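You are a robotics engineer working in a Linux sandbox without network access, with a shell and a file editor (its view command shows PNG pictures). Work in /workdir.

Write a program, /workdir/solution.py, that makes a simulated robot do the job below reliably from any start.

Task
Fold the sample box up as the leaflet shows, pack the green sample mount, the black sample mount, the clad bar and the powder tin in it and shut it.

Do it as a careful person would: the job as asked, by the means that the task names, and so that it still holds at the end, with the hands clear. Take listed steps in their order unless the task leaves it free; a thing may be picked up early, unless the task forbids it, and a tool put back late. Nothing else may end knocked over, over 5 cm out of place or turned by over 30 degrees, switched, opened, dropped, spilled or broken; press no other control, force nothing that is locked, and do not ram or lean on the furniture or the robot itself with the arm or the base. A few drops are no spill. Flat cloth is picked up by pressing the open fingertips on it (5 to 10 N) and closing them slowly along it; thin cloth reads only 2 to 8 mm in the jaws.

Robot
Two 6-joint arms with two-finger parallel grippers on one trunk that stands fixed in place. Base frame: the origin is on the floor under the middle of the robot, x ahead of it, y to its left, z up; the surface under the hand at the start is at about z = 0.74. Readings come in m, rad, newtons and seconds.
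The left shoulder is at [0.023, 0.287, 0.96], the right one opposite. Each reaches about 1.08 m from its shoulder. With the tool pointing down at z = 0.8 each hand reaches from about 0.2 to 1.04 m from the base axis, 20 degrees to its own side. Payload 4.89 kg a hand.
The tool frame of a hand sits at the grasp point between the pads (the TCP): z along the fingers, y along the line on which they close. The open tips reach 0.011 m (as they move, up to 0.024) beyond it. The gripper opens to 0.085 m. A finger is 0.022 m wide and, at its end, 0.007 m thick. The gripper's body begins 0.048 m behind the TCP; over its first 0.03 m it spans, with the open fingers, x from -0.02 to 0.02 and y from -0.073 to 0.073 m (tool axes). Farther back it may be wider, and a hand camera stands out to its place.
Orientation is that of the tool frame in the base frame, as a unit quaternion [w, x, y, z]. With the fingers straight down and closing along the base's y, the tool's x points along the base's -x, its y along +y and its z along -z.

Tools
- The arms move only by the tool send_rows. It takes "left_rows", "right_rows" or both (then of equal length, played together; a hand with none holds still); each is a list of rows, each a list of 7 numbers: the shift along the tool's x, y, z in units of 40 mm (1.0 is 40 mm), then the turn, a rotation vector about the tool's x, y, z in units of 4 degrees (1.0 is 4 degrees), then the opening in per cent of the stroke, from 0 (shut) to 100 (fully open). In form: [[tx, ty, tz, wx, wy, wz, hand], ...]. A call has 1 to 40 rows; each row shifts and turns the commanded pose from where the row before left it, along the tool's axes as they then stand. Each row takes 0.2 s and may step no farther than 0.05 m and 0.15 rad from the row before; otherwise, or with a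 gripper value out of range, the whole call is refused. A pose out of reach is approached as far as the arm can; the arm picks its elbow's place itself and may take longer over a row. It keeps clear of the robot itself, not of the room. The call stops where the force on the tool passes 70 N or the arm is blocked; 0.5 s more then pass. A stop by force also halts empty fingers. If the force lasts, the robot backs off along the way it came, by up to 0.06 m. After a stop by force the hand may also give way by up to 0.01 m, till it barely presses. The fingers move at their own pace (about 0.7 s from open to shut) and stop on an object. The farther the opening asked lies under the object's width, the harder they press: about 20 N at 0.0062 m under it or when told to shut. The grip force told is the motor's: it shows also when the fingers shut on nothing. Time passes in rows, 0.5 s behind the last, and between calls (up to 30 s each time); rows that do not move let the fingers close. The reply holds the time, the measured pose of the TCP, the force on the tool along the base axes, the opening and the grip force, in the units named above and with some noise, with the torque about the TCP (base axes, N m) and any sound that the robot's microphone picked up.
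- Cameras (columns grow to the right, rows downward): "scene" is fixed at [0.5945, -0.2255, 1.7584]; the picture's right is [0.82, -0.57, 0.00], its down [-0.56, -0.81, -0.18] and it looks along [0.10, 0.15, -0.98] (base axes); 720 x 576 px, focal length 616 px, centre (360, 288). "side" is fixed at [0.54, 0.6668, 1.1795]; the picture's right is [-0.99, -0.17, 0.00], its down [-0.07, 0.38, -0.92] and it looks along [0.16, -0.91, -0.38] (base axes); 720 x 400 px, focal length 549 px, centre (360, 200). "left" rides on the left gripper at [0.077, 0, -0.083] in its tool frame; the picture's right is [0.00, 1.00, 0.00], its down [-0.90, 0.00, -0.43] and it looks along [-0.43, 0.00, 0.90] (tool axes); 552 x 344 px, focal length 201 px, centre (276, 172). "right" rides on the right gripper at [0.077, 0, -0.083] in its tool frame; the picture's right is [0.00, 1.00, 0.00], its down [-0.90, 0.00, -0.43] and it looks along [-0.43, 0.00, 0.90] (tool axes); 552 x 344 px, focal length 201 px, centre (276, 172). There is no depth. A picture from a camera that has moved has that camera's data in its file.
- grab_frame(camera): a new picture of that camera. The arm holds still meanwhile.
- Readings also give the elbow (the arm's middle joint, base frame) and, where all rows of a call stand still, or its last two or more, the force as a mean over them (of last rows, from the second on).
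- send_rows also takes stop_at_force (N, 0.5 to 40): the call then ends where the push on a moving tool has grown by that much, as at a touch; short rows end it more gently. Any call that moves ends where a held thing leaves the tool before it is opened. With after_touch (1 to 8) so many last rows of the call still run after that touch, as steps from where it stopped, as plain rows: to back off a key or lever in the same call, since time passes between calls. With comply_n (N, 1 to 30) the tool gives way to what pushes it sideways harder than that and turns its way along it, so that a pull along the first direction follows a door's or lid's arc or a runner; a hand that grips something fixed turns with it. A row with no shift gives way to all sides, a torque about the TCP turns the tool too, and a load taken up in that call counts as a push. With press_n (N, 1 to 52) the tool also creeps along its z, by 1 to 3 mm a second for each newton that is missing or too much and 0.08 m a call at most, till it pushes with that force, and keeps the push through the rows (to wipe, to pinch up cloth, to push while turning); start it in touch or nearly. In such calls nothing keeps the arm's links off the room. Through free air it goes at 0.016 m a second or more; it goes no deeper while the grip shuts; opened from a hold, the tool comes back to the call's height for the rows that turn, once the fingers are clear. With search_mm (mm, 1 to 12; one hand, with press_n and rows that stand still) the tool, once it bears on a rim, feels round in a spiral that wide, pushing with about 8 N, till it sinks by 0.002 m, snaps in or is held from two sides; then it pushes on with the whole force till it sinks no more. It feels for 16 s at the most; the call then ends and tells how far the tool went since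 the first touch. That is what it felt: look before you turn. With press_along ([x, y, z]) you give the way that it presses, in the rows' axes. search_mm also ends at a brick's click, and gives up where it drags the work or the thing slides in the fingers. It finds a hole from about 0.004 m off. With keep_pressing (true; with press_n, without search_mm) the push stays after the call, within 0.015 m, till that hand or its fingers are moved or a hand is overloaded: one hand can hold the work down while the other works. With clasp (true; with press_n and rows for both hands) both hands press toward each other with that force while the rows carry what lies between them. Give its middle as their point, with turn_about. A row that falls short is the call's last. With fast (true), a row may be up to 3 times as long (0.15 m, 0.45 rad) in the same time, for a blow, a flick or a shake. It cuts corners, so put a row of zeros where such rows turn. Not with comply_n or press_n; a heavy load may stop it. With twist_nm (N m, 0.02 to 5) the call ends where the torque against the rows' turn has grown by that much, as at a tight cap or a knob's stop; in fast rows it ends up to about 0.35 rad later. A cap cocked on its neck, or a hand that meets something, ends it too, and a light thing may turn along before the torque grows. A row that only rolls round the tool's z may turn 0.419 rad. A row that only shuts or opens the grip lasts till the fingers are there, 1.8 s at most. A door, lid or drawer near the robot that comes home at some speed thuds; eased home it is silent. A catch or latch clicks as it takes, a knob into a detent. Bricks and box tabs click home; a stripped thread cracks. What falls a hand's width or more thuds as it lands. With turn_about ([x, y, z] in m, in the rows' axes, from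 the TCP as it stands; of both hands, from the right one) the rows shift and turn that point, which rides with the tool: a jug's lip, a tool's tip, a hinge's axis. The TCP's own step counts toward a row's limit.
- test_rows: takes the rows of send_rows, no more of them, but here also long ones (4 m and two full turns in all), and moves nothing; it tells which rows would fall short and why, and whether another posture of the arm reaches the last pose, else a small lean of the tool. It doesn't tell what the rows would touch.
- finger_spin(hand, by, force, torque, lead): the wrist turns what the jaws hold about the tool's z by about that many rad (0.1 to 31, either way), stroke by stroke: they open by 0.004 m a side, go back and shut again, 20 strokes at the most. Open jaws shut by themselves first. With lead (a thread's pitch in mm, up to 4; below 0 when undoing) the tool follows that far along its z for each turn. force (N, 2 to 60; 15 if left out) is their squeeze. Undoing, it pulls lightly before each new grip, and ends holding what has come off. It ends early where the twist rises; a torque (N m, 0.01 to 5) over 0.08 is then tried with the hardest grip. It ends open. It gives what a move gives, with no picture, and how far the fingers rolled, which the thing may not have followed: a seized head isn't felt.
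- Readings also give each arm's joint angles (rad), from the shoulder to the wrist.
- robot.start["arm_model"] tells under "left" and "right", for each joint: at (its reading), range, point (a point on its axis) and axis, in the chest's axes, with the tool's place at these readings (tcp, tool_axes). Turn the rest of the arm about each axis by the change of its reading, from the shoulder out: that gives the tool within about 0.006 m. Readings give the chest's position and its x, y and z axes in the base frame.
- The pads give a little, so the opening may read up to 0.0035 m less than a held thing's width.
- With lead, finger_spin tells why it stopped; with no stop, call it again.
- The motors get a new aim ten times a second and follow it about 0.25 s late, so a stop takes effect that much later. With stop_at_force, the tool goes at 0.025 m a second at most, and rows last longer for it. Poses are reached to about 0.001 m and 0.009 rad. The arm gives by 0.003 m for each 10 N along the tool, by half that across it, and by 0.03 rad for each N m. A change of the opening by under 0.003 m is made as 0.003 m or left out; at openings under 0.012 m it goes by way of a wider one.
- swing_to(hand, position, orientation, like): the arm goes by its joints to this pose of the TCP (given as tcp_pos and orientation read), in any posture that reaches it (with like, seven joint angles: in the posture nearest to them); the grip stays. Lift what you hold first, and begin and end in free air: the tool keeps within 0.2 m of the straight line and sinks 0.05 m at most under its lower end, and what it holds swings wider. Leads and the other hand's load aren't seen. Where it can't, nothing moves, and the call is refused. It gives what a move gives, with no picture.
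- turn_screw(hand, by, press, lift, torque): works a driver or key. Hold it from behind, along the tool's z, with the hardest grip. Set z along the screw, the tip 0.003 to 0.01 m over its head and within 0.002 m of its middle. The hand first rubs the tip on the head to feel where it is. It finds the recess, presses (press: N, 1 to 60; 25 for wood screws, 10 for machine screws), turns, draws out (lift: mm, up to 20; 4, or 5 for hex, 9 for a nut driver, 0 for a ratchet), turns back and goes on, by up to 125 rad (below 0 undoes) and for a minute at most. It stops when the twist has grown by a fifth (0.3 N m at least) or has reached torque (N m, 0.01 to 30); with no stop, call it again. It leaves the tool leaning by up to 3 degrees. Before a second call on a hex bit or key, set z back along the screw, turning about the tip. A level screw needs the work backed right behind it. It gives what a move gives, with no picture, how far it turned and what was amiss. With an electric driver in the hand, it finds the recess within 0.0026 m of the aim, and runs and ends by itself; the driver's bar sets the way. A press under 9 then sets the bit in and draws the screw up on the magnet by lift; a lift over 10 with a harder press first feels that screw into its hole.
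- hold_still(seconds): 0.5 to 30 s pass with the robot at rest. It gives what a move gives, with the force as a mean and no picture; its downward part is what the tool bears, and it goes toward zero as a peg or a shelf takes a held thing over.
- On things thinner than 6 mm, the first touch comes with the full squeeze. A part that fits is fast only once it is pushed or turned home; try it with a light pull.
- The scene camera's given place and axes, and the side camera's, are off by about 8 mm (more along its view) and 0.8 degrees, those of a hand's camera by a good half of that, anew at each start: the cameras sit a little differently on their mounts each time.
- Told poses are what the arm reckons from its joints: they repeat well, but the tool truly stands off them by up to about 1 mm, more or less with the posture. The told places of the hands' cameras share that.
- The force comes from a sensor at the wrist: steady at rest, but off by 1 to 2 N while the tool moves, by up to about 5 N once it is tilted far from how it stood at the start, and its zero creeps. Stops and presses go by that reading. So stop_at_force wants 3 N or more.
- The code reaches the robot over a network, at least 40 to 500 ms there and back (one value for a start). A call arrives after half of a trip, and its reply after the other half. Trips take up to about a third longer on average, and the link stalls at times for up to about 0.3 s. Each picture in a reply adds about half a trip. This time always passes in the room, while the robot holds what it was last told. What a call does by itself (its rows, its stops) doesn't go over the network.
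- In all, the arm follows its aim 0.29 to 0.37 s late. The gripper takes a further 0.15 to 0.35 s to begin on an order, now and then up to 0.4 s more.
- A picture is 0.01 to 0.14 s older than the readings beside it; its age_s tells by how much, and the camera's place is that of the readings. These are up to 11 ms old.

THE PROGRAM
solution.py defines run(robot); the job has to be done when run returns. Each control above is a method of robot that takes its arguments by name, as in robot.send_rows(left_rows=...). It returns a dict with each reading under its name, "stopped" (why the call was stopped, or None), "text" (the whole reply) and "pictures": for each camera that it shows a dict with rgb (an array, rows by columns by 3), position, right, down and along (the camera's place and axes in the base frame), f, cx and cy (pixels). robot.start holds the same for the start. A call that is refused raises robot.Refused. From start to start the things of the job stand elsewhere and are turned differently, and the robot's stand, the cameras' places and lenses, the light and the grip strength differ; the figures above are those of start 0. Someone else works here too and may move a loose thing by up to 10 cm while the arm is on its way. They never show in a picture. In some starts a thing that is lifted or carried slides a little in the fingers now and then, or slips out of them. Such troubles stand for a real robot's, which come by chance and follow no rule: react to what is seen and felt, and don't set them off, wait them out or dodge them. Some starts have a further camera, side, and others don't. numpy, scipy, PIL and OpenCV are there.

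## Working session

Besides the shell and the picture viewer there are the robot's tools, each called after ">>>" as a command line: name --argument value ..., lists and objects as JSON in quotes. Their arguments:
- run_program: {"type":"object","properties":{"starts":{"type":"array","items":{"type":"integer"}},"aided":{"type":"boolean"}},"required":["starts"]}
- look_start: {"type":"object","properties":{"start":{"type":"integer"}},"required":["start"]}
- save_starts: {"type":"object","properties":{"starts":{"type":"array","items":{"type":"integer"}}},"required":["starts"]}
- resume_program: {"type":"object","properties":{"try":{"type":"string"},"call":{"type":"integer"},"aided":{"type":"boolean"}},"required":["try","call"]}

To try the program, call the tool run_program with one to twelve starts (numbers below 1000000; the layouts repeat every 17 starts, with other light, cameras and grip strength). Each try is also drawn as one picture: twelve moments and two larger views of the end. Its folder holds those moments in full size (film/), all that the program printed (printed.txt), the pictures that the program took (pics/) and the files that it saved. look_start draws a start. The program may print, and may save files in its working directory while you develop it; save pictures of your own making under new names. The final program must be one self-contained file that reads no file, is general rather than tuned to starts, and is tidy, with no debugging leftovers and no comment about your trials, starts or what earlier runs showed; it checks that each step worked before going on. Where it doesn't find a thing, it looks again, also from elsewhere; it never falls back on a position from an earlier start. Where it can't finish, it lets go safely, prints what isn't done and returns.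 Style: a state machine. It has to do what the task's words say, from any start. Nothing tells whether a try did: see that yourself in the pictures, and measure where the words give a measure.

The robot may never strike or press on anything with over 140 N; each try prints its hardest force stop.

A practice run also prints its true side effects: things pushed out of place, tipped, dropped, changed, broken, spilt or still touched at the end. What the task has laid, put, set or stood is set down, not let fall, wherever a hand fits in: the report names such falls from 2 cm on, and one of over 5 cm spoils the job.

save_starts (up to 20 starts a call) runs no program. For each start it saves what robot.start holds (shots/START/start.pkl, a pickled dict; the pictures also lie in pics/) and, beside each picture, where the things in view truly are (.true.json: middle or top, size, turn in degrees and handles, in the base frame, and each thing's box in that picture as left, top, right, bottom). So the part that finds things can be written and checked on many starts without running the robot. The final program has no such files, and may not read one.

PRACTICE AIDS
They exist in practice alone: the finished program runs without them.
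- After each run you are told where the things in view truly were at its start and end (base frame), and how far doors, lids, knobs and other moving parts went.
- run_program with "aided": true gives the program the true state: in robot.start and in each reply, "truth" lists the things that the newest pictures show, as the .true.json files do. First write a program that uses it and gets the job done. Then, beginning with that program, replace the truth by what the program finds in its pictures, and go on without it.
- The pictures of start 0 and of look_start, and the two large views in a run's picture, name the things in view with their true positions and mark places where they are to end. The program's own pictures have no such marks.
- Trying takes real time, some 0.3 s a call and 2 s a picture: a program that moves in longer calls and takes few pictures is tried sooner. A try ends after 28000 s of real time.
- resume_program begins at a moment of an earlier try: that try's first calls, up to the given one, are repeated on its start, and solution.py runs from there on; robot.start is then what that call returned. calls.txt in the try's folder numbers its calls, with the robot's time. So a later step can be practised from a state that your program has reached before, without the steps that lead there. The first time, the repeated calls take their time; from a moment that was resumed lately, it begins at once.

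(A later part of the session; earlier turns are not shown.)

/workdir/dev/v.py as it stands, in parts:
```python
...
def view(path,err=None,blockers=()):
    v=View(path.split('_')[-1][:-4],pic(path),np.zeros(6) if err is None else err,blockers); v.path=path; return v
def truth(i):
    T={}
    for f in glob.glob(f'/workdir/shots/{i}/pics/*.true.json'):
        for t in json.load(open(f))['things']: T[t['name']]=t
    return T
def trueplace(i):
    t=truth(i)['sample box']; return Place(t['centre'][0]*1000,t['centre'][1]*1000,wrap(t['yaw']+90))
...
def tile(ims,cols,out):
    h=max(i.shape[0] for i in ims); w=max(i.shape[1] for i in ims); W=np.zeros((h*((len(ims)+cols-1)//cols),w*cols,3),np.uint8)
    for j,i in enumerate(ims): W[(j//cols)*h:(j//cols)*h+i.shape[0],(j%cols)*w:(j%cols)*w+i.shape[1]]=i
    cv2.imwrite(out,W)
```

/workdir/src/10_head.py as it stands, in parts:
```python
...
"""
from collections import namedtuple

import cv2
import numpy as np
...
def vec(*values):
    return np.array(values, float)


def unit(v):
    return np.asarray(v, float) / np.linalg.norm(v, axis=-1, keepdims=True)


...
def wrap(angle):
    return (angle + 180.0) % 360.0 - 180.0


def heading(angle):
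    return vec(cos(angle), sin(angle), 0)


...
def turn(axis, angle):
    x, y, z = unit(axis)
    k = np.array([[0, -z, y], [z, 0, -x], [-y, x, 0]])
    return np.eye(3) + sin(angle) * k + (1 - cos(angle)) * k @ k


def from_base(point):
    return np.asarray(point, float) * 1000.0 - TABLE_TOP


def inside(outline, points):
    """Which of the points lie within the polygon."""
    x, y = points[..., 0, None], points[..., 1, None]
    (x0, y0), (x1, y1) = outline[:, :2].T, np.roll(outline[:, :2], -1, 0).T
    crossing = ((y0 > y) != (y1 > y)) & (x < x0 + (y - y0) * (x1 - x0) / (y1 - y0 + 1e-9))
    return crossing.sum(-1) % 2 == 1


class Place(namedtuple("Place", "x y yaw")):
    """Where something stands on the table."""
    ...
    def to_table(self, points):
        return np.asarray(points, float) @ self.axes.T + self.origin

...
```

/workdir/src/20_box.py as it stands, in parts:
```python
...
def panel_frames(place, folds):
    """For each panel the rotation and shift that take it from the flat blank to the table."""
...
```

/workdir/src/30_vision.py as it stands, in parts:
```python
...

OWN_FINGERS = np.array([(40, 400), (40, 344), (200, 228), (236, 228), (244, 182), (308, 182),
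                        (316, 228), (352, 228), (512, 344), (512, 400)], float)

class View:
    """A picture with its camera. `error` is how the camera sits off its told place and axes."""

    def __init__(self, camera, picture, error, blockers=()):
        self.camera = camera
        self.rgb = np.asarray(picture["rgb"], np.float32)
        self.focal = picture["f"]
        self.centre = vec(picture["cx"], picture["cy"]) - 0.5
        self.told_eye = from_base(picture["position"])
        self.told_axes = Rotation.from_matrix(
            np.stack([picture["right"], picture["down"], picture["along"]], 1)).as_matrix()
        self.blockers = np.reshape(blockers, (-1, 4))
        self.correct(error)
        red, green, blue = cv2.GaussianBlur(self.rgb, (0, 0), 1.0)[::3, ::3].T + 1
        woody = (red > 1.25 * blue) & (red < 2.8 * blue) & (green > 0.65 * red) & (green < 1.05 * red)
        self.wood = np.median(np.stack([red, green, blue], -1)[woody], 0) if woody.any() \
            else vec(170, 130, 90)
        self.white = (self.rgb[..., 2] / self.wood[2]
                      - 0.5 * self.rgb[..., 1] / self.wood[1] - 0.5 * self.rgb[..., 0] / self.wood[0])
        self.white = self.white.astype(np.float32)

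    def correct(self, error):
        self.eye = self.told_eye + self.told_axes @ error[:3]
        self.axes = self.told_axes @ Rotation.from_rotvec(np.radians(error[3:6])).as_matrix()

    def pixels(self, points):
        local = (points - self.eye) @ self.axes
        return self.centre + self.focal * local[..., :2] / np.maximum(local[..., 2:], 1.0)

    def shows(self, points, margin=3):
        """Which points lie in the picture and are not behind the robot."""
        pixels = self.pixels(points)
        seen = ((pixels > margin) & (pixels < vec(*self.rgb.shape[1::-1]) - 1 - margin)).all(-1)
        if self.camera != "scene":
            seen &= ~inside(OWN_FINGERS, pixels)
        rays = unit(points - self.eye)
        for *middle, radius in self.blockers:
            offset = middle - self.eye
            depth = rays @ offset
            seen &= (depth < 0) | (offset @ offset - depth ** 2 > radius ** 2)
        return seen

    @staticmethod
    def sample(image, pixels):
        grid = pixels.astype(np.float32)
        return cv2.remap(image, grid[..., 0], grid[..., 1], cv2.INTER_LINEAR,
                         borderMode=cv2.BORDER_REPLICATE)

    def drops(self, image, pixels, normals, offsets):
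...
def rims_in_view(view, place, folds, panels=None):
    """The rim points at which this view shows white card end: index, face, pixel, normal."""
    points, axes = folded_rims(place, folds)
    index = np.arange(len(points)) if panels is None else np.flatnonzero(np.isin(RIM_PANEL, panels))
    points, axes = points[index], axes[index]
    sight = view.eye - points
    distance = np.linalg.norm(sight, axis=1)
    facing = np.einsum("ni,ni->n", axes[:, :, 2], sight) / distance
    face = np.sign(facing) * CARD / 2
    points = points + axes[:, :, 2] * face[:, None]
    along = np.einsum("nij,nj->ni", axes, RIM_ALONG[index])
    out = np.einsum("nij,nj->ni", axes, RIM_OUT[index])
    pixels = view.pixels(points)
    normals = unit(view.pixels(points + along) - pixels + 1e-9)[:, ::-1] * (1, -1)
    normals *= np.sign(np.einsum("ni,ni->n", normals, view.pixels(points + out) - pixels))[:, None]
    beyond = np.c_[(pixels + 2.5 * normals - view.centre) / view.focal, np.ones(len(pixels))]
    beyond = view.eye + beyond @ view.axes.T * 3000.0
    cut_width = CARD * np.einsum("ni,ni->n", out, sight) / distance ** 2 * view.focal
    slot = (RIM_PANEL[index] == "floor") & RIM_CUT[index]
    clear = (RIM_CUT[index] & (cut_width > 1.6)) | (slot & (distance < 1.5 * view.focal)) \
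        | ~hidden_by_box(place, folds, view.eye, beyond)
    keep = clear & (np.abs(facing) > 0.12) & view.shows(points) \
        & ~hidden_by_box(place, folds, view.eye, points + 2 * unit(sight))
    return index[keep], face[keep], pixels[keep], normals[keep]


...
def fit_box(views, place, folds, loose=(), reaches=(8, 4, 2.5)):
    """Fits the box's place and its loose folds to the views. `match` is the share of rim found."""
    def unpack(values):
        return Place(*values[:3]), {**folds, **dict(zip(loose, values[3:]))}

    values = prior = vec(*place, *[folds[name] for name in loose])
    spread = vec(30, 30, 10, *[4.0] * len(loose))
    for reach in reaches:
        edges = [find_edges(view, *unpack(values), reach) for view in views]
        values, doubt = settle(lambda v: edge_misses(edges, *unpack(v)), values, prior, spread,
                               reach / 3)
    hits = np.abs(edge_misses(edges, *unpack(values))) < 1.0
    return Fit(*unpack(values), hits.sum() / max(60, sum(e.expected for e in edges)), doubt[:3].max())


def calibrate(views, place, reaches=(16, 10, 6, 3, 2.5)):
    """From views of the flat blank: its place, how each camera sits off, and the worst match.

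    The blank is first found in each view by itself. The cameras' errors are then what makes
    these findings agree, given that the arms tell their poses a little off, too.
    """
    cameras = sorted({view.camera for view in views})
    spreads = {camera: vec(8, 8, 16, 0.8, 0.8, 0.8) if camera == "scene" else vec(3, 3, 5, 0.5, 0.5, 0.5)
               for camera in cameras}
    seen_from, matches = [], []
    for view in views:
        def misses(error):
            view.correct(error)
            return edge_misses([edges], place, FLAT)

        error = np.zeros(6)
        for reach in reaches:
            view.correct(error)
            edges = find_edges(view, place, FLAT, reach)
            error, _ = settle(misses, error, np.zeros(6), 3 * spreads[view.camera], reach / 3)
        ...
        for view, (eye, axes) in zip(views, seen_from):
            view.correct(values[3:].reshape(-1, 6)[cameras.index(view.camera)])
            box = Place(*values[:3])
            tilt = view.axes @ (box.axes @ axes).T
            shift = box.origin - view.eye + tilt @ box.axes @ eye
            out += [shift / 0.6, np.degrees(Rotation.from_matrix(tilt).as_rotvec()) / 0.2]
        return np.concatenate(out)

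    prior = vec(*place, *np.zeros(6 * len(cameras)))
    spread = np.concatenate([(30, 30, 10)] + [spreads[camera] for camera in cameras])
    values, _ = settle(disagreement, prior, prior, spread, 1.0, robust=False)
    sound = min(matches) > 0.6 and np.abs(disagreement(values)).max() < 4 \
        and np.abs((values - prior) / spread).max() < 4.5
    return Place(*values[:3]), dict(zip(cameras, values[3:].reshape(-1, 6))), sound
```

```bash
cd /workdir; for r in 021 ; do echo == $r; grep -v '^left\|^right\|^chest' runs/${r}_start8/printed.txt | sed 's/stops so far[^T]*//; s/| l F[^]]*]//; s/  */ /g' | cut -c1-170 ; done; tail -4 runs/022_start8/printed.txt | cut -c1-200; grep -o 'wt:[0-9]*' runs/03[025]_start8/printed.txt | tr '\n' ' '; sed 's/stops so far[^T]*//; s/  */ /g; s/ o 0.0\/[0-9]*//g' runs/030_start8/printed.txt | cut -c1-200 | tail -14; sed 's/stops so far[^T]*//; s/  */ /g; s/ o 0.0\/[0-9]*//g' runs/029_start8/printed.txt | cut -c1-170 | head -24
```

```text
== 021
#1 | r tip [-71.4 -0. 48.4] e [-0.4 -0. 0.4] 0.1 F [-0.7 -0.1 1.4] o 0.0/22 T [-0. -0. 1.] -76 0 bw:1 fw:90 iw:108 lbe:93 ls:90 rbe:92 rs:90 wt:70
#2 | r tip [-70.8 0.4 44. ] e [ 0.1 0.4 -0. ] 0.2 F [ 0. -0.8 0.5] o 0.0/21 T 
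#3 | r tip [-70.7 0.1 43.7] e [0.2 0.1 0.7] 0.2 F [ 0.3 -0.7 2. ] o 0.0/21 T 
#4 | r tip [-71. 0.3 43.5] e [-0. 0.3 1.5] 0.2 F [ 1.2 -0.9 4.2] o 0.0/21 T 
#5 | r tip [-70.9 0.3 43.3] e [0.1 0.3 2.3] 0.2 F [0.6 1.2 6.9] o 0.0/21 T 
#6 | r tip [-70.9 0.3 43.3] e [0.1 0.3 3.3] 0.2 F [ 0.4 -1.2 9.6] o 0.0/21 T iw:107
#7 | r tip [-70.9 0.3 43.2] e [0.1 0.3 5.2] 0.2 F [-0.8 1. 12.8] o 0.0/21 T 
#8 | r tip [-70.8 0.3 43.1] e [0.2 0.3 7.1] 0.2 F [-1.8 -1.7 17.8] o 0.0/21 T 
#9 | r tip [-70.7 0.3 43. ] e [0.2 0.3 9. ] 0.3 F [-3.1 -2. 23. ] o 0.0/21 T [0. 0. 1.] -76 0
#10 | r tip [-70.7 0.3 42.9] e [ 0.2 0.3 10.9] 0.3 F [-4.2 -2.1 28.4] o 0.0/21 T 
#11 wait 5 302.3 [ 1.0926 -1.8183 48.9 ] [-4.0006 -1.9913 28.1 ] T 
#12 | r tip [-71.2 0.2 80. ] e [-0.3 0.1 -0. ] 0.1 F [-0.2 -0.7 -0.2] o 0.0/21 T 
#13 wait 3 307.5 [ 0.1948 -1.2853 49.8 ] [-0.3392 -0.5338 0.1 ] T 
#15 snap ('left', 'right') T iw:106
#12 snap ('right',) T 
#13 rel | l F [ 1 -1 50] | r tip [-73.1  -0.4  13.1] e [-0.  -0.6  9.7] 0.5 F [ 0.  -0.2  1.4] o 34.5/0 T fw:89 iw:99
#14 rel | l F [ 1 -1 49] | r tip [-73.   -0.5  73.5] e [ 0.1 -0.6  0.1] 0.4 F [-0.2  0.   1.4] o 34.5/0 T 
#15 snap ('right',) T 
runs/030_start8/printed.txt:wt:80 runs/030_start8/printed.txt:wt:80 runs/030_start8/printed.txt:wt:80 runs/030_start8/printed.txt:wt:84 runs/030_start8/printed.txt:wt:85 runs/032_start8/printed.txt:wt:85 runs/032_start8/printed.txt:wt:85 runs/032_start8/printed.txt:wt:85 runs/032_start8/printed.txt:wt:85 runs/035_start8/printed.txt:wt:85 #57 rest | l tip [195.5 129.4 58.3] e [ 0.6 0.1 -0.7] 0.3 F [ 0.4 0.2 -0.5] | r F [ 1 -1 50] T llw:64
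#58 rel | r tip [145.4 -34. 64.7] e [ -3.7 0.7 -24.1] 1.7 F [0.3 0.1 0.9] T [-1. 0. 2.] -77 0
#59 | l tip [-28.9 33.5 89.8] e [ 1.2 -1.5 -0.2] 0.3 F [ 0.9 -0.2 -1.1] T fw:89 iw:99 wt:80
#60 snap ('scene',) T llw:64
{'name': 'sample box', 'centre': [0.543, -0.143, 0.742], 'size': [0.183, 0.153, 0.003], 'yaw': -77.0, 'tilt': 0, 'foot_top_z': [0.74, 0.743]}
#61 | l tip [-29.9 34.5 9.4] e [ 0.3 -0.6 0.4] 0.4 F [ 0.7 -0.2 -0.6] T [0. 0. 2.] -77 0 rs:90
#62 press [-29.7 33.7 6.2] [-1.4 7.4 29.2] []
#63 press [-29.6 33.7 6.2] [ 0.7 -1.7 30. ] []
#64 | l F [ 1 -1 30] | r tip [175.2 -88.2 14.7] e [ 0. -0.3 1.5] 0.4 F [-0.7 0.3 3.6] o 2.7/21 T [0. 0. 1.] -77 0 iw:94 rlw:90 wt:84
#65 | l F [ 0 -1 30] | r tip [ 59.4 -88.3 99.9] e [ 1.1 -0.3 1.9] 0.8 F [ 5.1 -2.4 2.3] o 2.7/21 T [-0. -1. 1.] -78 0 bw:91 rlw:89
#66 wait 7 521.2 [-0.5772 -0.2773 30.3 ] [ 3.8299 -2.5263 2.8 ] T [-1. -1. 1.] -78 0 wt:85
#67 | l F [ 0 0 30] | r tip [128. -88.1 84.7] e [-1.3 -0.1 0.6] 0.5 F [-3.2 -2.9 1.5] o 2.7/21 T [0. 0. 1.] -78 0 bw:44 l:9 rlw:90
#68 | l F [ 0 -1 30] | r tip [ 83.4 -94.3 124.4] e [ 0.1 -0.4 0.3] 0.2 F [-0.6 -0.9 0.6] o 38.0/0 T bw:45 rlw:64
#70 snap ('scene', 'side') T 
#1 snap ('scene',) T [ 1. -0. 1.] -76 0 fw:89 iw:93 l:74 lf:94 llw:93 ls:90 rbe:92 rlw:89 rs:90 wt:86
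#2 rel | l tip [-81.2 42.1 39.7] e [-0.6 0.7 -7.6] 0.7 F [ 0. -0.4 0.1] T 
#3 | l tip [-72.5 45.1 50.6] e [-0.2 0.1 0.4] 0.1 F [-1. 0.2 -0.8] T [ 4. -2. 1.] -77 0 lf:96
 lid [10. -1. 59.] 74.0 [80. -3. 40.]
 lid flap [-61. -0. 63.] 96.5 [-59. 0. 78.]
[-62.1902 45.0473 54.3897]
#4 | r tip [-10.5 -34.8 59.6] e [0.2 0.1 0.2] 0.2 F [ 0.6 -0.6 2.6] T [ 1. -2. 1.] -80 0 bw:91 l:79
 lid [ 8. -3. 54.] 78.8 [78. -7. 40.]
 lid flap [-64. 1. 51.] 95.5 [-62. 2. 67.]
#5 | l tip [-95. 44.9 56.3] e [ 0.3 -0.1 0. ] 0.2 F [ 0.4 -0.5 -0.8] T 
 lid [ 8. -3. 54.] 78.8 [78. -7. 40.]
 lid flap [-64. 1. 51.] 95.5 [-62. 2. 67.]
#6 84 | r tip [-11.6 -34.9 52.3] e [ 0.2 0.1 -0.2] 0.2 F [ 0.6 -0. 1.7] T l:83 lf:95
 lid [ 7. -3. 48.] 83.1 [78. -7. 40.]
 lid flap [-65. 2. 41.] 94.7 [-65. 2. 56.]
#7 87 | r tip [-11.7 -34.9 47.3] e [0.6 0.1 0.1] 0.2 F [-0.9 -0.6 2.2] T l:86 lf:94
 lid [ 7. -3. 45.] 85.9 [78. -7. 40.]
 lid flap [-65. 2. 34.] 93.5 [-65. 2. 49.]
#8 90 | r tip [-12.7 -35.1 41.9] e [-0.2 -0.2 -0.1] 0.2 F [-0.5 -0.3 2.1] T l:89
 lid [ 5. -3. 41.] 89.1 [76. -8. 40.]
 lid flap [-65. 2. 26.] 93.5 [-65. 2. 41.]
#9 91.5 | r tip [-12.6 -35.2 39.4] e [-0.1 -0.2 0. ] 0.2 F [0.1 0.2 2.4] T l:91
 lid [ 5. -3. 38.] 91.1 [77. -8. 40.]
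 lid flap [-65. 2. 21.] 93.5 [-65. 2. 36.]
```

```bash
cd /workdir; python3 - <<'E'
s=open('src/30_vision.py').read()
a=s.index('OWN_FINGERS = '); b=s.index('class View:')
s=s[:a]+s[b:]
s=s.replace('''        if self.camera != "scene":
            seen &= ~inside(OWN_FINGERS, pixels)
        rays = unit(points - self.eye)
        for *middle, radius in self.blockers:
            offset = middle - self.eye
            depth = rays @ offset
            seen &= (depth < 0) | (offset @ offset - depth ** 2 > radius ** 2)
        return seen
''','''        return seen & (self.sample(self.covered, pixels) < 0.5)
''')
s=s.replace('''        self.blockers = np.reshape(blockers, (-1, 4))
        self.correct(error)
''','''        self.correct(error)
        self.covered = self.cover(blockers)
''')
a=s.index("        red, green, blue = cv2.Gauss"); b=s.index("    def correct(")
s=s[:a]+'''        self.wood = self.wood_colour()
        self.white = (self.rgb / self.wood @ vec(-0.5, -0.5, 1)).astype(np.float32)

    def wood_colour(self):
        colours = cv2.GaussianBlur(self.rgb, (0, 0), 1.0)[::3, ::3].reshape(-1, 3) + 1
        red, green, blue = colours.T
        warmth = np.log(red / blue)
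        likely = (warmth > 0.15) & (warmth < 1.3) & (green > 0.6 * red) & (green < 1.1 * red) & (red > 50)
        if likely.sum() < 100:
            return vec(170, 130, 90)
        return np.median(colours[likely & (warmth > np.percentile(warmth[likely], 90) - 0.2)], 0)

    def cover(self, balls):
        """1 where one of the robot's balls is in the picture."""
        rows, columns = np.mgrid[:self.rgb.shape[0]:4, :self.rgb.shape[1]:4] + 1.5
        rays = unit(self.rays(np.stack([columns, rows], -1)))
        covered = np.zeros(rows.shape, np.float32)
        for *middle, radius in balls:
            offset = middle - self.eye
            if offset @ offset > radius ** 2:
                covered[rays @ offset > np.sqrt(offset @ offset - radius ** 2)] = 1
        return cv2.resize(covered, self.rgb.shape[1::-1])

    def rays(self, pixels):
        flat = (pixels - self.centre) / self.focal
        return np.concatenate([flat, np.ones_like(flat[..., :1])], -1) @ self.axes.T

'''+s[b:]
s=s.replace('''        grid = pixels.astype(np.float32)
        return cv2.remap(image, grid[..., 0], grid[..., 1], cv2.INTER_LINEAR,
                         borderMode=cv2.BORDER_REPLICATE)
''','''        count = pixels.size // 2
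        grid = np.zeros((count // 1024 + 1, 1024, 2), np.float32)
        grid.reshape(-1, 2)[:count] = pixels.reshape(-1, 2)
        values = cv2.remap(image, grid, None, cv2.INTER_LINEAR, borderMode=cv2.BORDER_REPLICATE)
        return values.reshape(-1, *image.shape[2:])[:count].reshape(pixels.shape[:-1] + image.shape[2:])

    def at(self, image, points):
        return self.sample(image, self.pixels(points))

    @cached_property
    def colours(self):
        """How much each pixel is of each colour, from 0 to 1, judged against the wood."""
        soft = cv2.GaussianBlur(self.rgb, (0, 0), 0.7)
        red, green, blue = np.log((soft + 3) / (self.wood + 3)).astype(np.float32).transpose(2, 0, 1)
        cool = ramp(blue - red, 0.1, 0.3)
        found = {"blue": ramp(blue - red, 0.95, 1.25) * ramp(blue - green, 0.4, 0.6),
                 "green": ramp(2 * green - red - blue, 0.08, 0.22) * ramp(green - red, 0.2, 0.35),
                 "yellow": ramp(green - blue, 0.25, 0.45) * ramp(red - blue, 0.25, 0.45)}
        found["grey"] = cool * (1 - found["blue"]) * (1 - found["green"])
        found["wood"] = (1 - ramp(np.abs(blue - red), 0.15, 0.35)) * (1 - found["green"])
        found["light"] = np.exp(green)
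        return found
''')
s=s.replace('''    beyond = np.c_[(pixels + 2.5 * normals - view.centre) / view.focal, np.ones(len(pixels))]
    beyond = view.eye + beyond @ view.axes.T * 3000.0
''','''    beyond = view.eye + view.rays(pixels + 2.5 * normals) * 3000.0
''')
s=s.replace("def calibrate(views, place, reaches=(16, 10, 6, 3, 2.5)):","def calibrate(views, places):")
s=s.replace('''    for view in views:
        def misses(error):''','''    for view, place in zip(views, places):
        def misses(error):''').replace("        for reach in reaches:\n            view.correct(error)","        for reach in (12, 8, 5, 2.5):\n            view.correct(error)")
s=s.replace("prior = vec(*place, *np.zeros(6 * len(cameras)))","prior = vec(*places[0], *np.zeros(6 * len(cameras)))")
s+='''
def table_grid(step, z, x=(250, 1300), y=(-800, 500)):
    xs, ys = np.arange(*x, step, dtype=float), np.arange(*y, step, dtype=float)
    return np.stack(np.broadcast_arrays(xs[:, None], ys[None], z), -1)


def folded_outlines(place, folds):
    return [PANELS[name].outline @ axes.T + shift
            for name, (axes, shift) in panel_frames(place, folds).items()]


def fill(shape, outlines):
    mask = np.zeros(shape, np.uint8)
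    for outline in outlines:
        cv2.fillPoly(mask, [np.round(outline * 8).astype(np.int32)], 1, shift=3)
    return mask


def search_box(view, folds, near=None, within=150, yaws=None):
    """Looks for the box's white shape on the table, all over or near a known place."""
    step, half = 4.0, 330.0
    if near is None:
        grid = table_grid(step, CARD, (300 - half, 1100 + half), (-650 - half, 350 + half))
    else:
        grid = table_grid(step, CARD, *[(c - within - half, c + within + half) for c in near[:2]])
    white = (2 * view.at(view.colours["grey"] * ramp(view.colours["light"], 0.5, 0.8), grid) - 1) \\
        * view.shows(grid)
    best, found = 0.3, None
    for yaw in np.arange(0, 360, 3.0) if yaws is None else yaws:
        place = Place(*(near or (0, 0))[:2], yaw)
        outlines = [view.eye + (o - view.eye) * ((view.eye[2] - CARD) / (view.eye[2] - o[:, 2:]))
                    for o in folded_outlines(place, folds)]
        shape = fill((int(2 * half / step),) * 2, [((o - place.origin + half) / step)[:, 1::-1] for o in outlines])
        ring = np.ones((7, 7), np.uint8)
        inner, outer = shape - cv2.erode(shape, ring), cv2.dilate(shape, ring) - shape
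        pattern = inner / inner.sum() / 3 + shape / shape.sum() / 6 - outer / outer.sum() / 2
        scores = cv2.matchTemplate(white.astype(np.float32), pattern.astype(np.float32), cv2.TM_CCORR)
        if scores.max() > best:
            best = scores.max()
            x, y, _ = grid[np.unravel_index(scores.argmax(), scores.shape)] + half
            found = Place(x, y, wrap(yaw))
    return found


Table = namedtuple("Table", "front wall limit")


def find_table(view, box):
    """The table's front edge, the wall at its right end, and the yellow line left of the box."""
    def sharpest_rise(grid):
        wood, seen = view.at(view.colours["wood"], grid), view.shows(grid)
        rise = ((wood[4:] - wood[:-4]) * seen[4:] * seen[:-4]).sum(1)
        peak = np.flatnonzero(rise > 0.8 * rise.max())
        return grid[2 + int(np.median(peak)), 0] if rise.max() > 12 else None

    front = sharpest_rise(table_grid(2, 0, (250, box.x + 60), (box.y - 400, box.y + 400)))
    if front is None:
        return None
    strip = (front[0] + 15, front[0] + 400)
    wall = sharpest_rise(table_grid(2, 0, strip, (-950, box.y - 200)).transpose(1, 0, 2))
    if wall is None:
        return None
    grid = table_grid(2, 0, strip, (box.y, 500))
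    yellow = np.flatnonzero((view.at(view.colours["yellow"], grid) * view.shows(grid)).sum(0) > 25)
    return Table(front[0], wall[1], grid[0, yellow[0], 1] if len(yellow) else np.inf)


# ---------------------------------------------------------------- the things to pack

Item = namedtuple("Item", "length width height colour slot")
ITEMS = {
    "green sample mount": Item(40, 40, 20, "green", (-24, 34)),
    "black sample mount": Item(40, 40, 20, "grey", (30, 34)),
    "clad bar": Item(60, 28, 18, "grey", (32, -33)),
    "powder tin": Item(47, 47, 24, "blue", (-23, -33)),
}


def item_rim(item, yaw):
    """Points round the item's footprint, about its middle, and the outward normals there."""
    if item.length == item.width:
        normals = np.array([heading(angle) for angle in range(0, 360, 15)])
        return normals * item.width / 2, normals
    rim = [(s * X * item.length / 2 + t * Y * item.width, s * X) for s in (1, -1) for t in np.linspace(-0.35, 0.35, 5)]
    rim += [(s * Y * item.width / 2 + t * X * item.length, s * Y) for s in (1, -1) for t in np.linspace(-0.42, 0.42, 8)]
    return np.array(rim).transpose(1, 0, 2) @ turn(Z, yaw).T


def find_items(view, table, box, folds, names=ITEMS):
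    """The items that the view shows, each with its place and how well it fits there."""
    colours = view.colours
    card = fill(view.rgb.shape[:2], [view.pixels(o) for o in folded_outlines(box, folds)]) > 0
    lit = np.percentile(colours["light"][card & (view.covered < 0.5)], 60) \\
        if (card & (view.covered < 0.5)).any() else 1.0
    near_card = cv2.dilate(card.astype(np.uint8), np.ones((5, 5), np.uint8)) > 0
    shades = {**colours, "grey": colours["grey"] * np.where(
        near_card, 1 - ramp(colours["light"] / lit, 0.62, 0.8), 1).astype(np.float32)}
    thing = np.clip(shades["grey"] + shades["green"] + shades["blue"], 0, 1)

    def scores(item, middles, yaw):
        rim, normals = item_rim(item, yaw)
        top = middles[:, None] + rim + Z * item.height
        facing = np.einsum("mnk,nk->mn", view.eye - top, normals) > 0
        edge = top - Z * item.height * facing[..., None]
        own = view.at(shades[item.colour], top - 3 * normals).mean(1)
        contrast = sum(view.at(thing, edge - gap * normals) - view.at(thing, edge + gap * normals)
                       for gap in (2, 4.5)) * view.shows(edge) / 2
        return np.minimum(own / 0.7, 1) * contrast.mean(1)

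    def best(item, middles, yaws):
        table_of = np.array([scores(item, middles, yaw) for yaw in yaws])
        i, j = np.unravel_index(table_of.argmax(), table_of.shape)
        return middles[j], yaws[i], table_of[i, j]

    grid = table_grid(4, 0, (table.front, table.front + 520), (table.wall, 450)).reshape(-1, 3)
    grid = grid[view.shows(grid + 20 * Z) & (view.at(thing, grid + 20 * Z + 14 * X) + view.at(thing, grid + 20 * Z - 14 * X) > 0.5)]
    around = np.array([heading(angle) for angle in range(0, 360, 45)]) * 50 + 10 * Z
    grid = grid[view.at(thing, grid[:, None] + around).mean(1) < 0.6]
    found = {}
    for name in names if len(grid) else ():
        item = ITEMS[name]
        is_round = item.length == item.width
        middle, yaw, score = best(item, grid, [0] if is_round else np.arange(0, 180, 15.0))
        for step in (1.5, 0.5):
            nearby = table_grid(step, 0, *[(c - 3 * step, c + 3.5 * step) for c in middle[:2]])
            middle, yaw, score = best(item, nearby.reshape(-1, 3),
                                      [0] if is_round else yaw + 2 * step * np.arange(-3, 4))
        found[name] = (Place(middle[0], middle[1], yaw), score)
    return found

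'''
open('src/30_vision.py','w').write(s)
s=open('src/10_head.py').read()
s=s.replace("from collections import namedtuple\n","from collections import namedtuple\nfrom functools import cached_property\n")
s=s.replace("def heading(angle):","def ramp(values, low, high):\n    return np.clip((values - low) / (high - low), 0, 1)\n\n\ndef heading(angle):")
open('src/10_head.py','w').write(s)
E
cat > src/40_robot.py <<'E'

# ---------------------------------------------------------------- the robot

HANDS = ("left", "right")
OTHER = {"left": "right", "right": "left"}
SIDE = {"left": 1, "right": -1}
STROKE = 85.3
CAMERA_EDGE, BACK_EDGE = (11, 0, 0), (-11, 0, 0)
Pose = namedtuple("Pose", "point axes opening step", defaults=(0.0, 40.0))
TABLE = Place(0, 0, 0)


class Trouble(Exception):
    """A step did not go as it should."""


def tip_length(opening):
    """How far the fingertips reach beyond the TCP."""
    return float(np.sqrt(57.5 ** 2 - (opening / 2 - 5.7) ** 2) - 33)


def down(camera, lean=0.0, toward=None):
    """Tool axes with the fingers down, the camera on this heading and the wrist leaning."""
    x = heading(camera)
    return turn(np.cross(Z, heading(camera if toward is None else toward)), lean) \
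        @ np.stack([x, np.cross(-Z, x), -Z], 1)


def tip_pose(place, point, axes, opening=0.0, edge=(0, 0, 0)):
    """The pose that brings the fingertips (or one edge of them) to a point, in a place's axes."""
    axes = place.axes @ axes
    return Pose(place.to_table(point) - axes @ (vec(*edge) + Z * tip_length(opening)), axes, opening)


def raised(pose, by):
    return pose._replace(point=pose.point + Z * by)


def slow(step, *poses):
    return [pose._replace(step=step) for pose in poses]


def gripper_balls(pose):
    """Balls (x, y, z, radius) that roughly fill the gripper and its camera."""
    tip, half = tip_length(pose.opening), pose.opening / 2
    balls = [(77, 0, -90, 24), (0, 0, -85, 36), (0, 0, -115, 40), (0, 0, -155, 40)]
    for s in (1, -1):
        balls += [(x, s * (half + 3.5), tip - z, 6.5) for x in (5, -5) for z in (6, 15)]
        balls += [(0, s * (half + 5), tip - 28, 13)]
        balls += [(0, s * ((half + 11) * (1 - t) + (46 + half / 5) * t), (tip - 44) * (1 - t) - 62 * t, 18)
                  for t in (0, 0.33, 0.67, 1)]
    balls = np.array(balls)
    return np.c_[pose.point + balls[:, :3] @ pose.axes.T, balls[:, 3]]


class Arm:
    """The kinematics of one arm, to tell what it reaches and where its links then are."""

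    JOINTS = [0, 1, 3, 4, 5, 6]

    def __init__(self, start, hand):
        model = start["arm_model"][hand]
        chest = from_base(start["chest position"])
        self.zero, self.limits, points, self.ways = (
            np.array(model[key])[self.JOINTS] for key in ("at", "range", "point", "axis"))
        self.points = chest + 1000 * points
        self.tool = Pose(chest + 1000 * np.array(model["tcp"]),
                         Rotation.from_matrix(np.array(model["tool_axes"]).T).as_matrix())

    def chain(self, angles):
        """The tool's place and axes at these joint angles, and each joint's place and axis."""
        axes, shift, points, ways = np.eye(3), np.zeros(3), [], []
        for point, way, angle in zip(self.points, self.ways, np.degrees(angles - self.zero)):
            points.append(axes @ point + shift)
            ways.append(axes @ way)
            joint = turn(ways[-1], angle)
            axes, shift = joint @ axes, joint @ (shift - points[-1]) + points[-1]
        return axes @ self.tool.point + shift, axes @ self.tool.axes, np.array(points), np.array(ways)

    def solve(self, pose):
        """Joint angles for the pose with the elbow well bent, or None."""
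        angles = self.zero
        for _ in range(30):
            point, axes, points, ways = self.chain(angles)
            miss = np.r_[pose.point - point, 300 * Rotation.from_matrix(pose.axes @ axes.T).as_rotvec()]
            if np.abs(miss).max() < 0.5:
                return angles if angles[2] > 0.3 else None
            slopes = np.vstack([np.cross(ways, point - points).T, 300 * ways.T])
            change = slopes.T @ np.linalg.solve(slopes @ slopes.T + 10 * np.eye(6), miss)
            angles = np.clip(angles + change / max(1, np.abs(change).max() / 0.4),
                             self.limits[:, 0] + 0.1, self.limits[:, 1] - 0.1)
        return None

    def balls(self, angles):
        """Balls that roughly fill the links."""
        point, axes, joints, _ = self.chain(angles)
        across, wrist = unit(joints[1] - joints[0]), point - 242 * axes[:, 2]
        links = [(joints[1], joints[2] + 131 * across, 58), (joints[2] + 131 * across, joints[2], 58),
                 (joints[2], joints[3], 44), (joints[3] - 15 * across, joints[4], 42),
                 (joints[4] + 30 * unit(joints[4] - wrist), wrist, 42),
                 (wrist - 25 * axes[:, 2], point - 170 * axes[:, 2], 42)]
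        return np.array([(*(a + (b - a) * t), radius) for a, b, radius in links
                         for t in np.linspace(0, 1, int(np.linalg.norm(b - a) / 35) + 2)])


class Hands:
    """Moves the two hands through poses given in table coordinates."""

    GIVE = vec(0.2, 0.2, 0.4)  # mm per newton along the tool's axes

    def __init__(self, robot):
        self.robot = robot
        self.reply = robot.start
        self.arms = {hand: Arm(robot.start, hand) for hand in HANDS}
        self.aim = {hand: self.measured(hand) for hand in HANDS}
        self.heard = ""

    def measured(self, hand):
        w, *xyz = self.reply[hand + "_orientation"]
        return Pose(from_base(self.reply[hand + "_tcp_pos"]), Rotation.from_quat([*xyz, w]).as_matrix(),
                    min(self.opening(hand), STROKE))

    def opening(self, hand):
        return max(0.0, 1000 * self.reply[hand + "_opening"])

    def force(self, hand):
        return np.array(self.reply[hand + "_contact_force"])

    def tip(self, hand, edge=(0, 0, 0)):
        pose = self.measured(hand)
        return pose.point + pose.axes @ (vec(*edge) + Z * tip_length(pose.opening))

    def balls(self, hand):
        angles = np.array(self.reply[hand + "_joint angles"])[Arm.JOINTS]
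        return np.vstack([self.arms[hand].balls(angles), gripper_balls(self.measured(hand))])

    def take_aim(self, hand, loaded=True):
        """Reckons the arm's aim anew from where the tool is and what pushes it."""
        point, axes, *_ = self.measured(hand)
        if loaded:
            point = point - axes @ (self.GIVE * (axes.T @ self.force(hand)))
        self.aim[hand] = Pose(point, axes, self.aim[hand].opening)

    def picture(self, camera):
        self.reply = self.robot.grab_frame(camera=camera)
        return self.reply["pictures"][camera]

    def wait(self, seconds):
        self.reply = self.robot.hold_still(seconds=seconds)

    def row_poses(self, ways):
        """Cuts the ways into rows; hands that move together keep step from pose to pose."""
        now, rows = {hand: self.aim[hand] for hand in ways}, []
        for k in range(max(map(len, ways.values()))):
            goal = {hand: way[min(k, len(way) - 1)] for hand, way in ways.items()}
            twist = {h: Rotation.from_matrix(now[h].axes.T @ goal[h].axes).as_rotvec() for h in ways}
            count = int(np.ceil(max(max(np.linalg.norm(goal[h].point - now[h].point) / goal[h].step,
                                        np.linalg.norm(twist[h]) / 0.13, 1) for h in ways) - 1e-6))
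            for t in np.arange(1, count + 1) / count:
                rows.append({h: Pose(now[h].point + t * (goal[h].point - now[h].point),
                                     now[h].axes @ Rotation.from_rotvec(t * twist[h]).as_matrix(),
                                     now[h].opening + t * (goal[h].opening - now[h].opening))
                             for h in ways})
            now = goal
        return rows

    def row(self, hand, pose):
        last, self.aim[hand] = self.aim[hand], pose
        twist = Rotation.from_matrix(last.axes.T @ pose.axes).as_rotvec()
        return [*map(float, last.axes.T @ (pose.point - last.point) / 40),
                *map(float, np.degrees(twist) / 4), float(np.clip(100 * pose.opening / STROKE, 0, 100))]

    def move_both(self, ways, **options):
        """Plays the ways. Tells "touch" or "loss" (of a held thing) if that ended the move."""
        rows = self.row_poses(ways)
        for first in range(0, len(rows), 40):
            self.reply = self.robot.send_rows(**options, **{
                hand + "_rows": [self.row(hand, row[hand]) for row in rows[first:first + 40]]
                for hand in ways})
            self.heard += "".join(line for line in self.reply["text"].split("\n") if "heard" in line)
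            stop = self.reply["stopped"]
            meant = {hand: self.aim[hand].point for hand in ways}
            if stop or "press_n" in options:
                for hand in ways:
                    self.take_aim(hand)
            if stop and "left the tool" in stop:
                return "loss"
            if stop and "changed" in stop and "stop_at_force" in options:
                return "touch"
            if stop:
                raise Trouble(stop)
            for hand in ways:
                if "press_n" not in options and np.linalg.norm(self.measured(hand).point - meant[hand]) > 35:
                    self.take_aim(hand)
                    raise Trouble(f"the {hand} hand fell short")
        return None

    def move(self, hand, *poses, **options):
        return self.move_both({hand: poses}, **options)

    def insist(self, ways):
        """Moves on where the card only slid along open fingers."""
        for _ in range(4):
            if self.move_both(ways) is None:
                return

    def shift(self, hand, by, step=40.0, **options):
        pose = self.aim[hand]
        return self.move(hand, pose._replace(point=pose.point + by, step=step), **options)

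    def feel(self, hand, by, force=4.0):
        """Moves gently until something is touched; tells whether it was."""
        return self.shift(hand, by, 3.0, stop_at_force=force) == "touch"

    def grip(self, hand, opening, rows=4):
        self.insist({hand: [self.aim[hand]._replace(opening=opening)] * rows})

    def press(self, hand, force, shift=(0, 0, 0)):
        """Presses straight down, and keeps pressing until the hand is moved."""
        pose = self.aim[hand]
        self.move(hand, *[pose._replace(point=pose.point + shift)] * 6, press_n=force, keep_pressing=True,
                  press_along=[float(v) for v in pose.axes.T @ -Z])

    def travel_way(self, hand, goal, height):
        """Up, across with the fingertips at least this high, and down to the goal."""
        start, end = (raised(pose, max(0, height - gripper_balls(pose)[4:, 2].min() + 6))
                      for pose in (self.aim[hand]._replace(step=40.0), goal._replace(step=40.0)))
        middle = Pose((start.point + end.point) / 2, down(180), end.opening)
        if Rotation.from_matrix(start.axes.T @ end.axes).magnitude() > 2.0:
            return [start, middle, end, goal]
        return [start, end, end, goal]

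    def travel(self, height, **goals):
        self.move_both({hand: self.travel_way(hand, goal, height) for hand, goal in goals.items()})

E
cat >> dev/v.py <<'E'
class FakeStart:
    def __init__(s,i): s.start=pickle.load(open(f'/workdir/shots/{i}/start.pkl','rb'))
def startview(i,cam):
    H=Hands(FakeStart(i)); return View(cam,H.reply['pictures'][cam],np.zeros(6),np.vstack([H.balls(h) for h in HANDS]))
E
cat > dev/t2.py <<'E'
exec(open('/workdir/dev/v.py').read())
ims=[]
for i in range(17):
    v=startview(i,'scene'); t=time.time(); p=search_box(v,FLAT); t1=time.time()-t; T=truth(i); tp=trueplace(i)
    f=fit_box([v],p,FLAT); tb=find_table(v,f.place); t=time.time(); I=find_items(v,tb,f.place,FLAT); d=np.array(f.place[:2])-tp[:2]
    print(i,(np.array(f.place)-tp).round(1),round(f.match,2),np.array(tb)-[d[0],d[1],d[1]],round(t1,1),round(time.time()-t,1),[(int(np.linalg.norm(np.array(I[n][0][:2])-d-from_base(T[n]['centre'])[:2])) if n in T else -1,round(float(I[n][1]),2)) for n in I],round(float((I['clad bar'][0].yaw-T['clad bar']['yaw']+90)%180-90)))
    if i in (1,9,12):
        for c in ('scene','left'):
            w=startview(i,c); im=w.rgb.copy(); im[...,0]+=90*w.covered; ims.append(np.clip(im,0,255).astype(np.uint8)[:,:,::-1])
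            C=w.colours; ims.append((np.stack([C['blue']+C['grey']*.6,C['green']+C['grey']*.6+C['yellow'],C['wood']*.4+C['grey']*.6+C['yellow']],-1).clip(0,1)*255).astype(np.uint8))
tile([cv2.resize(i,None,fx=0.68,fy=0.68) for i in ims],4,'pics/m.png')
E
python3 dev/t2.py
```

```text
0 [ 9.8 -7.1 -0.6] 0.86 [ 498.17 -594.92   85.  ] 0.6 0.7 [(1, 0.63), (6, 0.6), (1, 0.74), (4, 0.92)] -1
1 [-3.7 -3.2 -0.4] 0.86 [ 495.65 -586.8    83.  ] 0.5 0.5 [(4, 0.91), (465, 0.54), (0, 0.9), (2, 0.61)] 0
2 [ 8.2 -0.8 -0.3] 0.69 [ 551.77 -641.2    30.  ] 0.5 0.8 [(2, 0.78), (1, 0.8), (3, 0.97), (1, 0.6)] 0
3 [10.6 -1.3 -0.1] 0.99 [ 545.44 -692.74  -16.  ] 0.5 0.9 [(2, 0.43), (94, 0.84), (1, 0.91), (2, 0.51)] 0Traceback (most recent call last):
  File "/workdir/dev/t2.py", line 5, in <module>
    f=fit_box([v],p,FLAT); tb=find_table(v,f.place); t=time.time(); I=find_items(v,tb,f.place,FLAT); d=np.array(f.place[:2])-tp[:2]
                                                                      ~~~~~~~~~~^^^^^^^^^^^^^^^^^^^
  File "/workdir/src/30_vision.py", line 330, in find_items
    grid = table_grid(4, 0, (table.front, table.front + 520), (table.wall, 450)).reshape(-1, 3)
                             ^^^^^^^^^^^
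AttributeError: 'NoneType' object has no attribute 'front'
```

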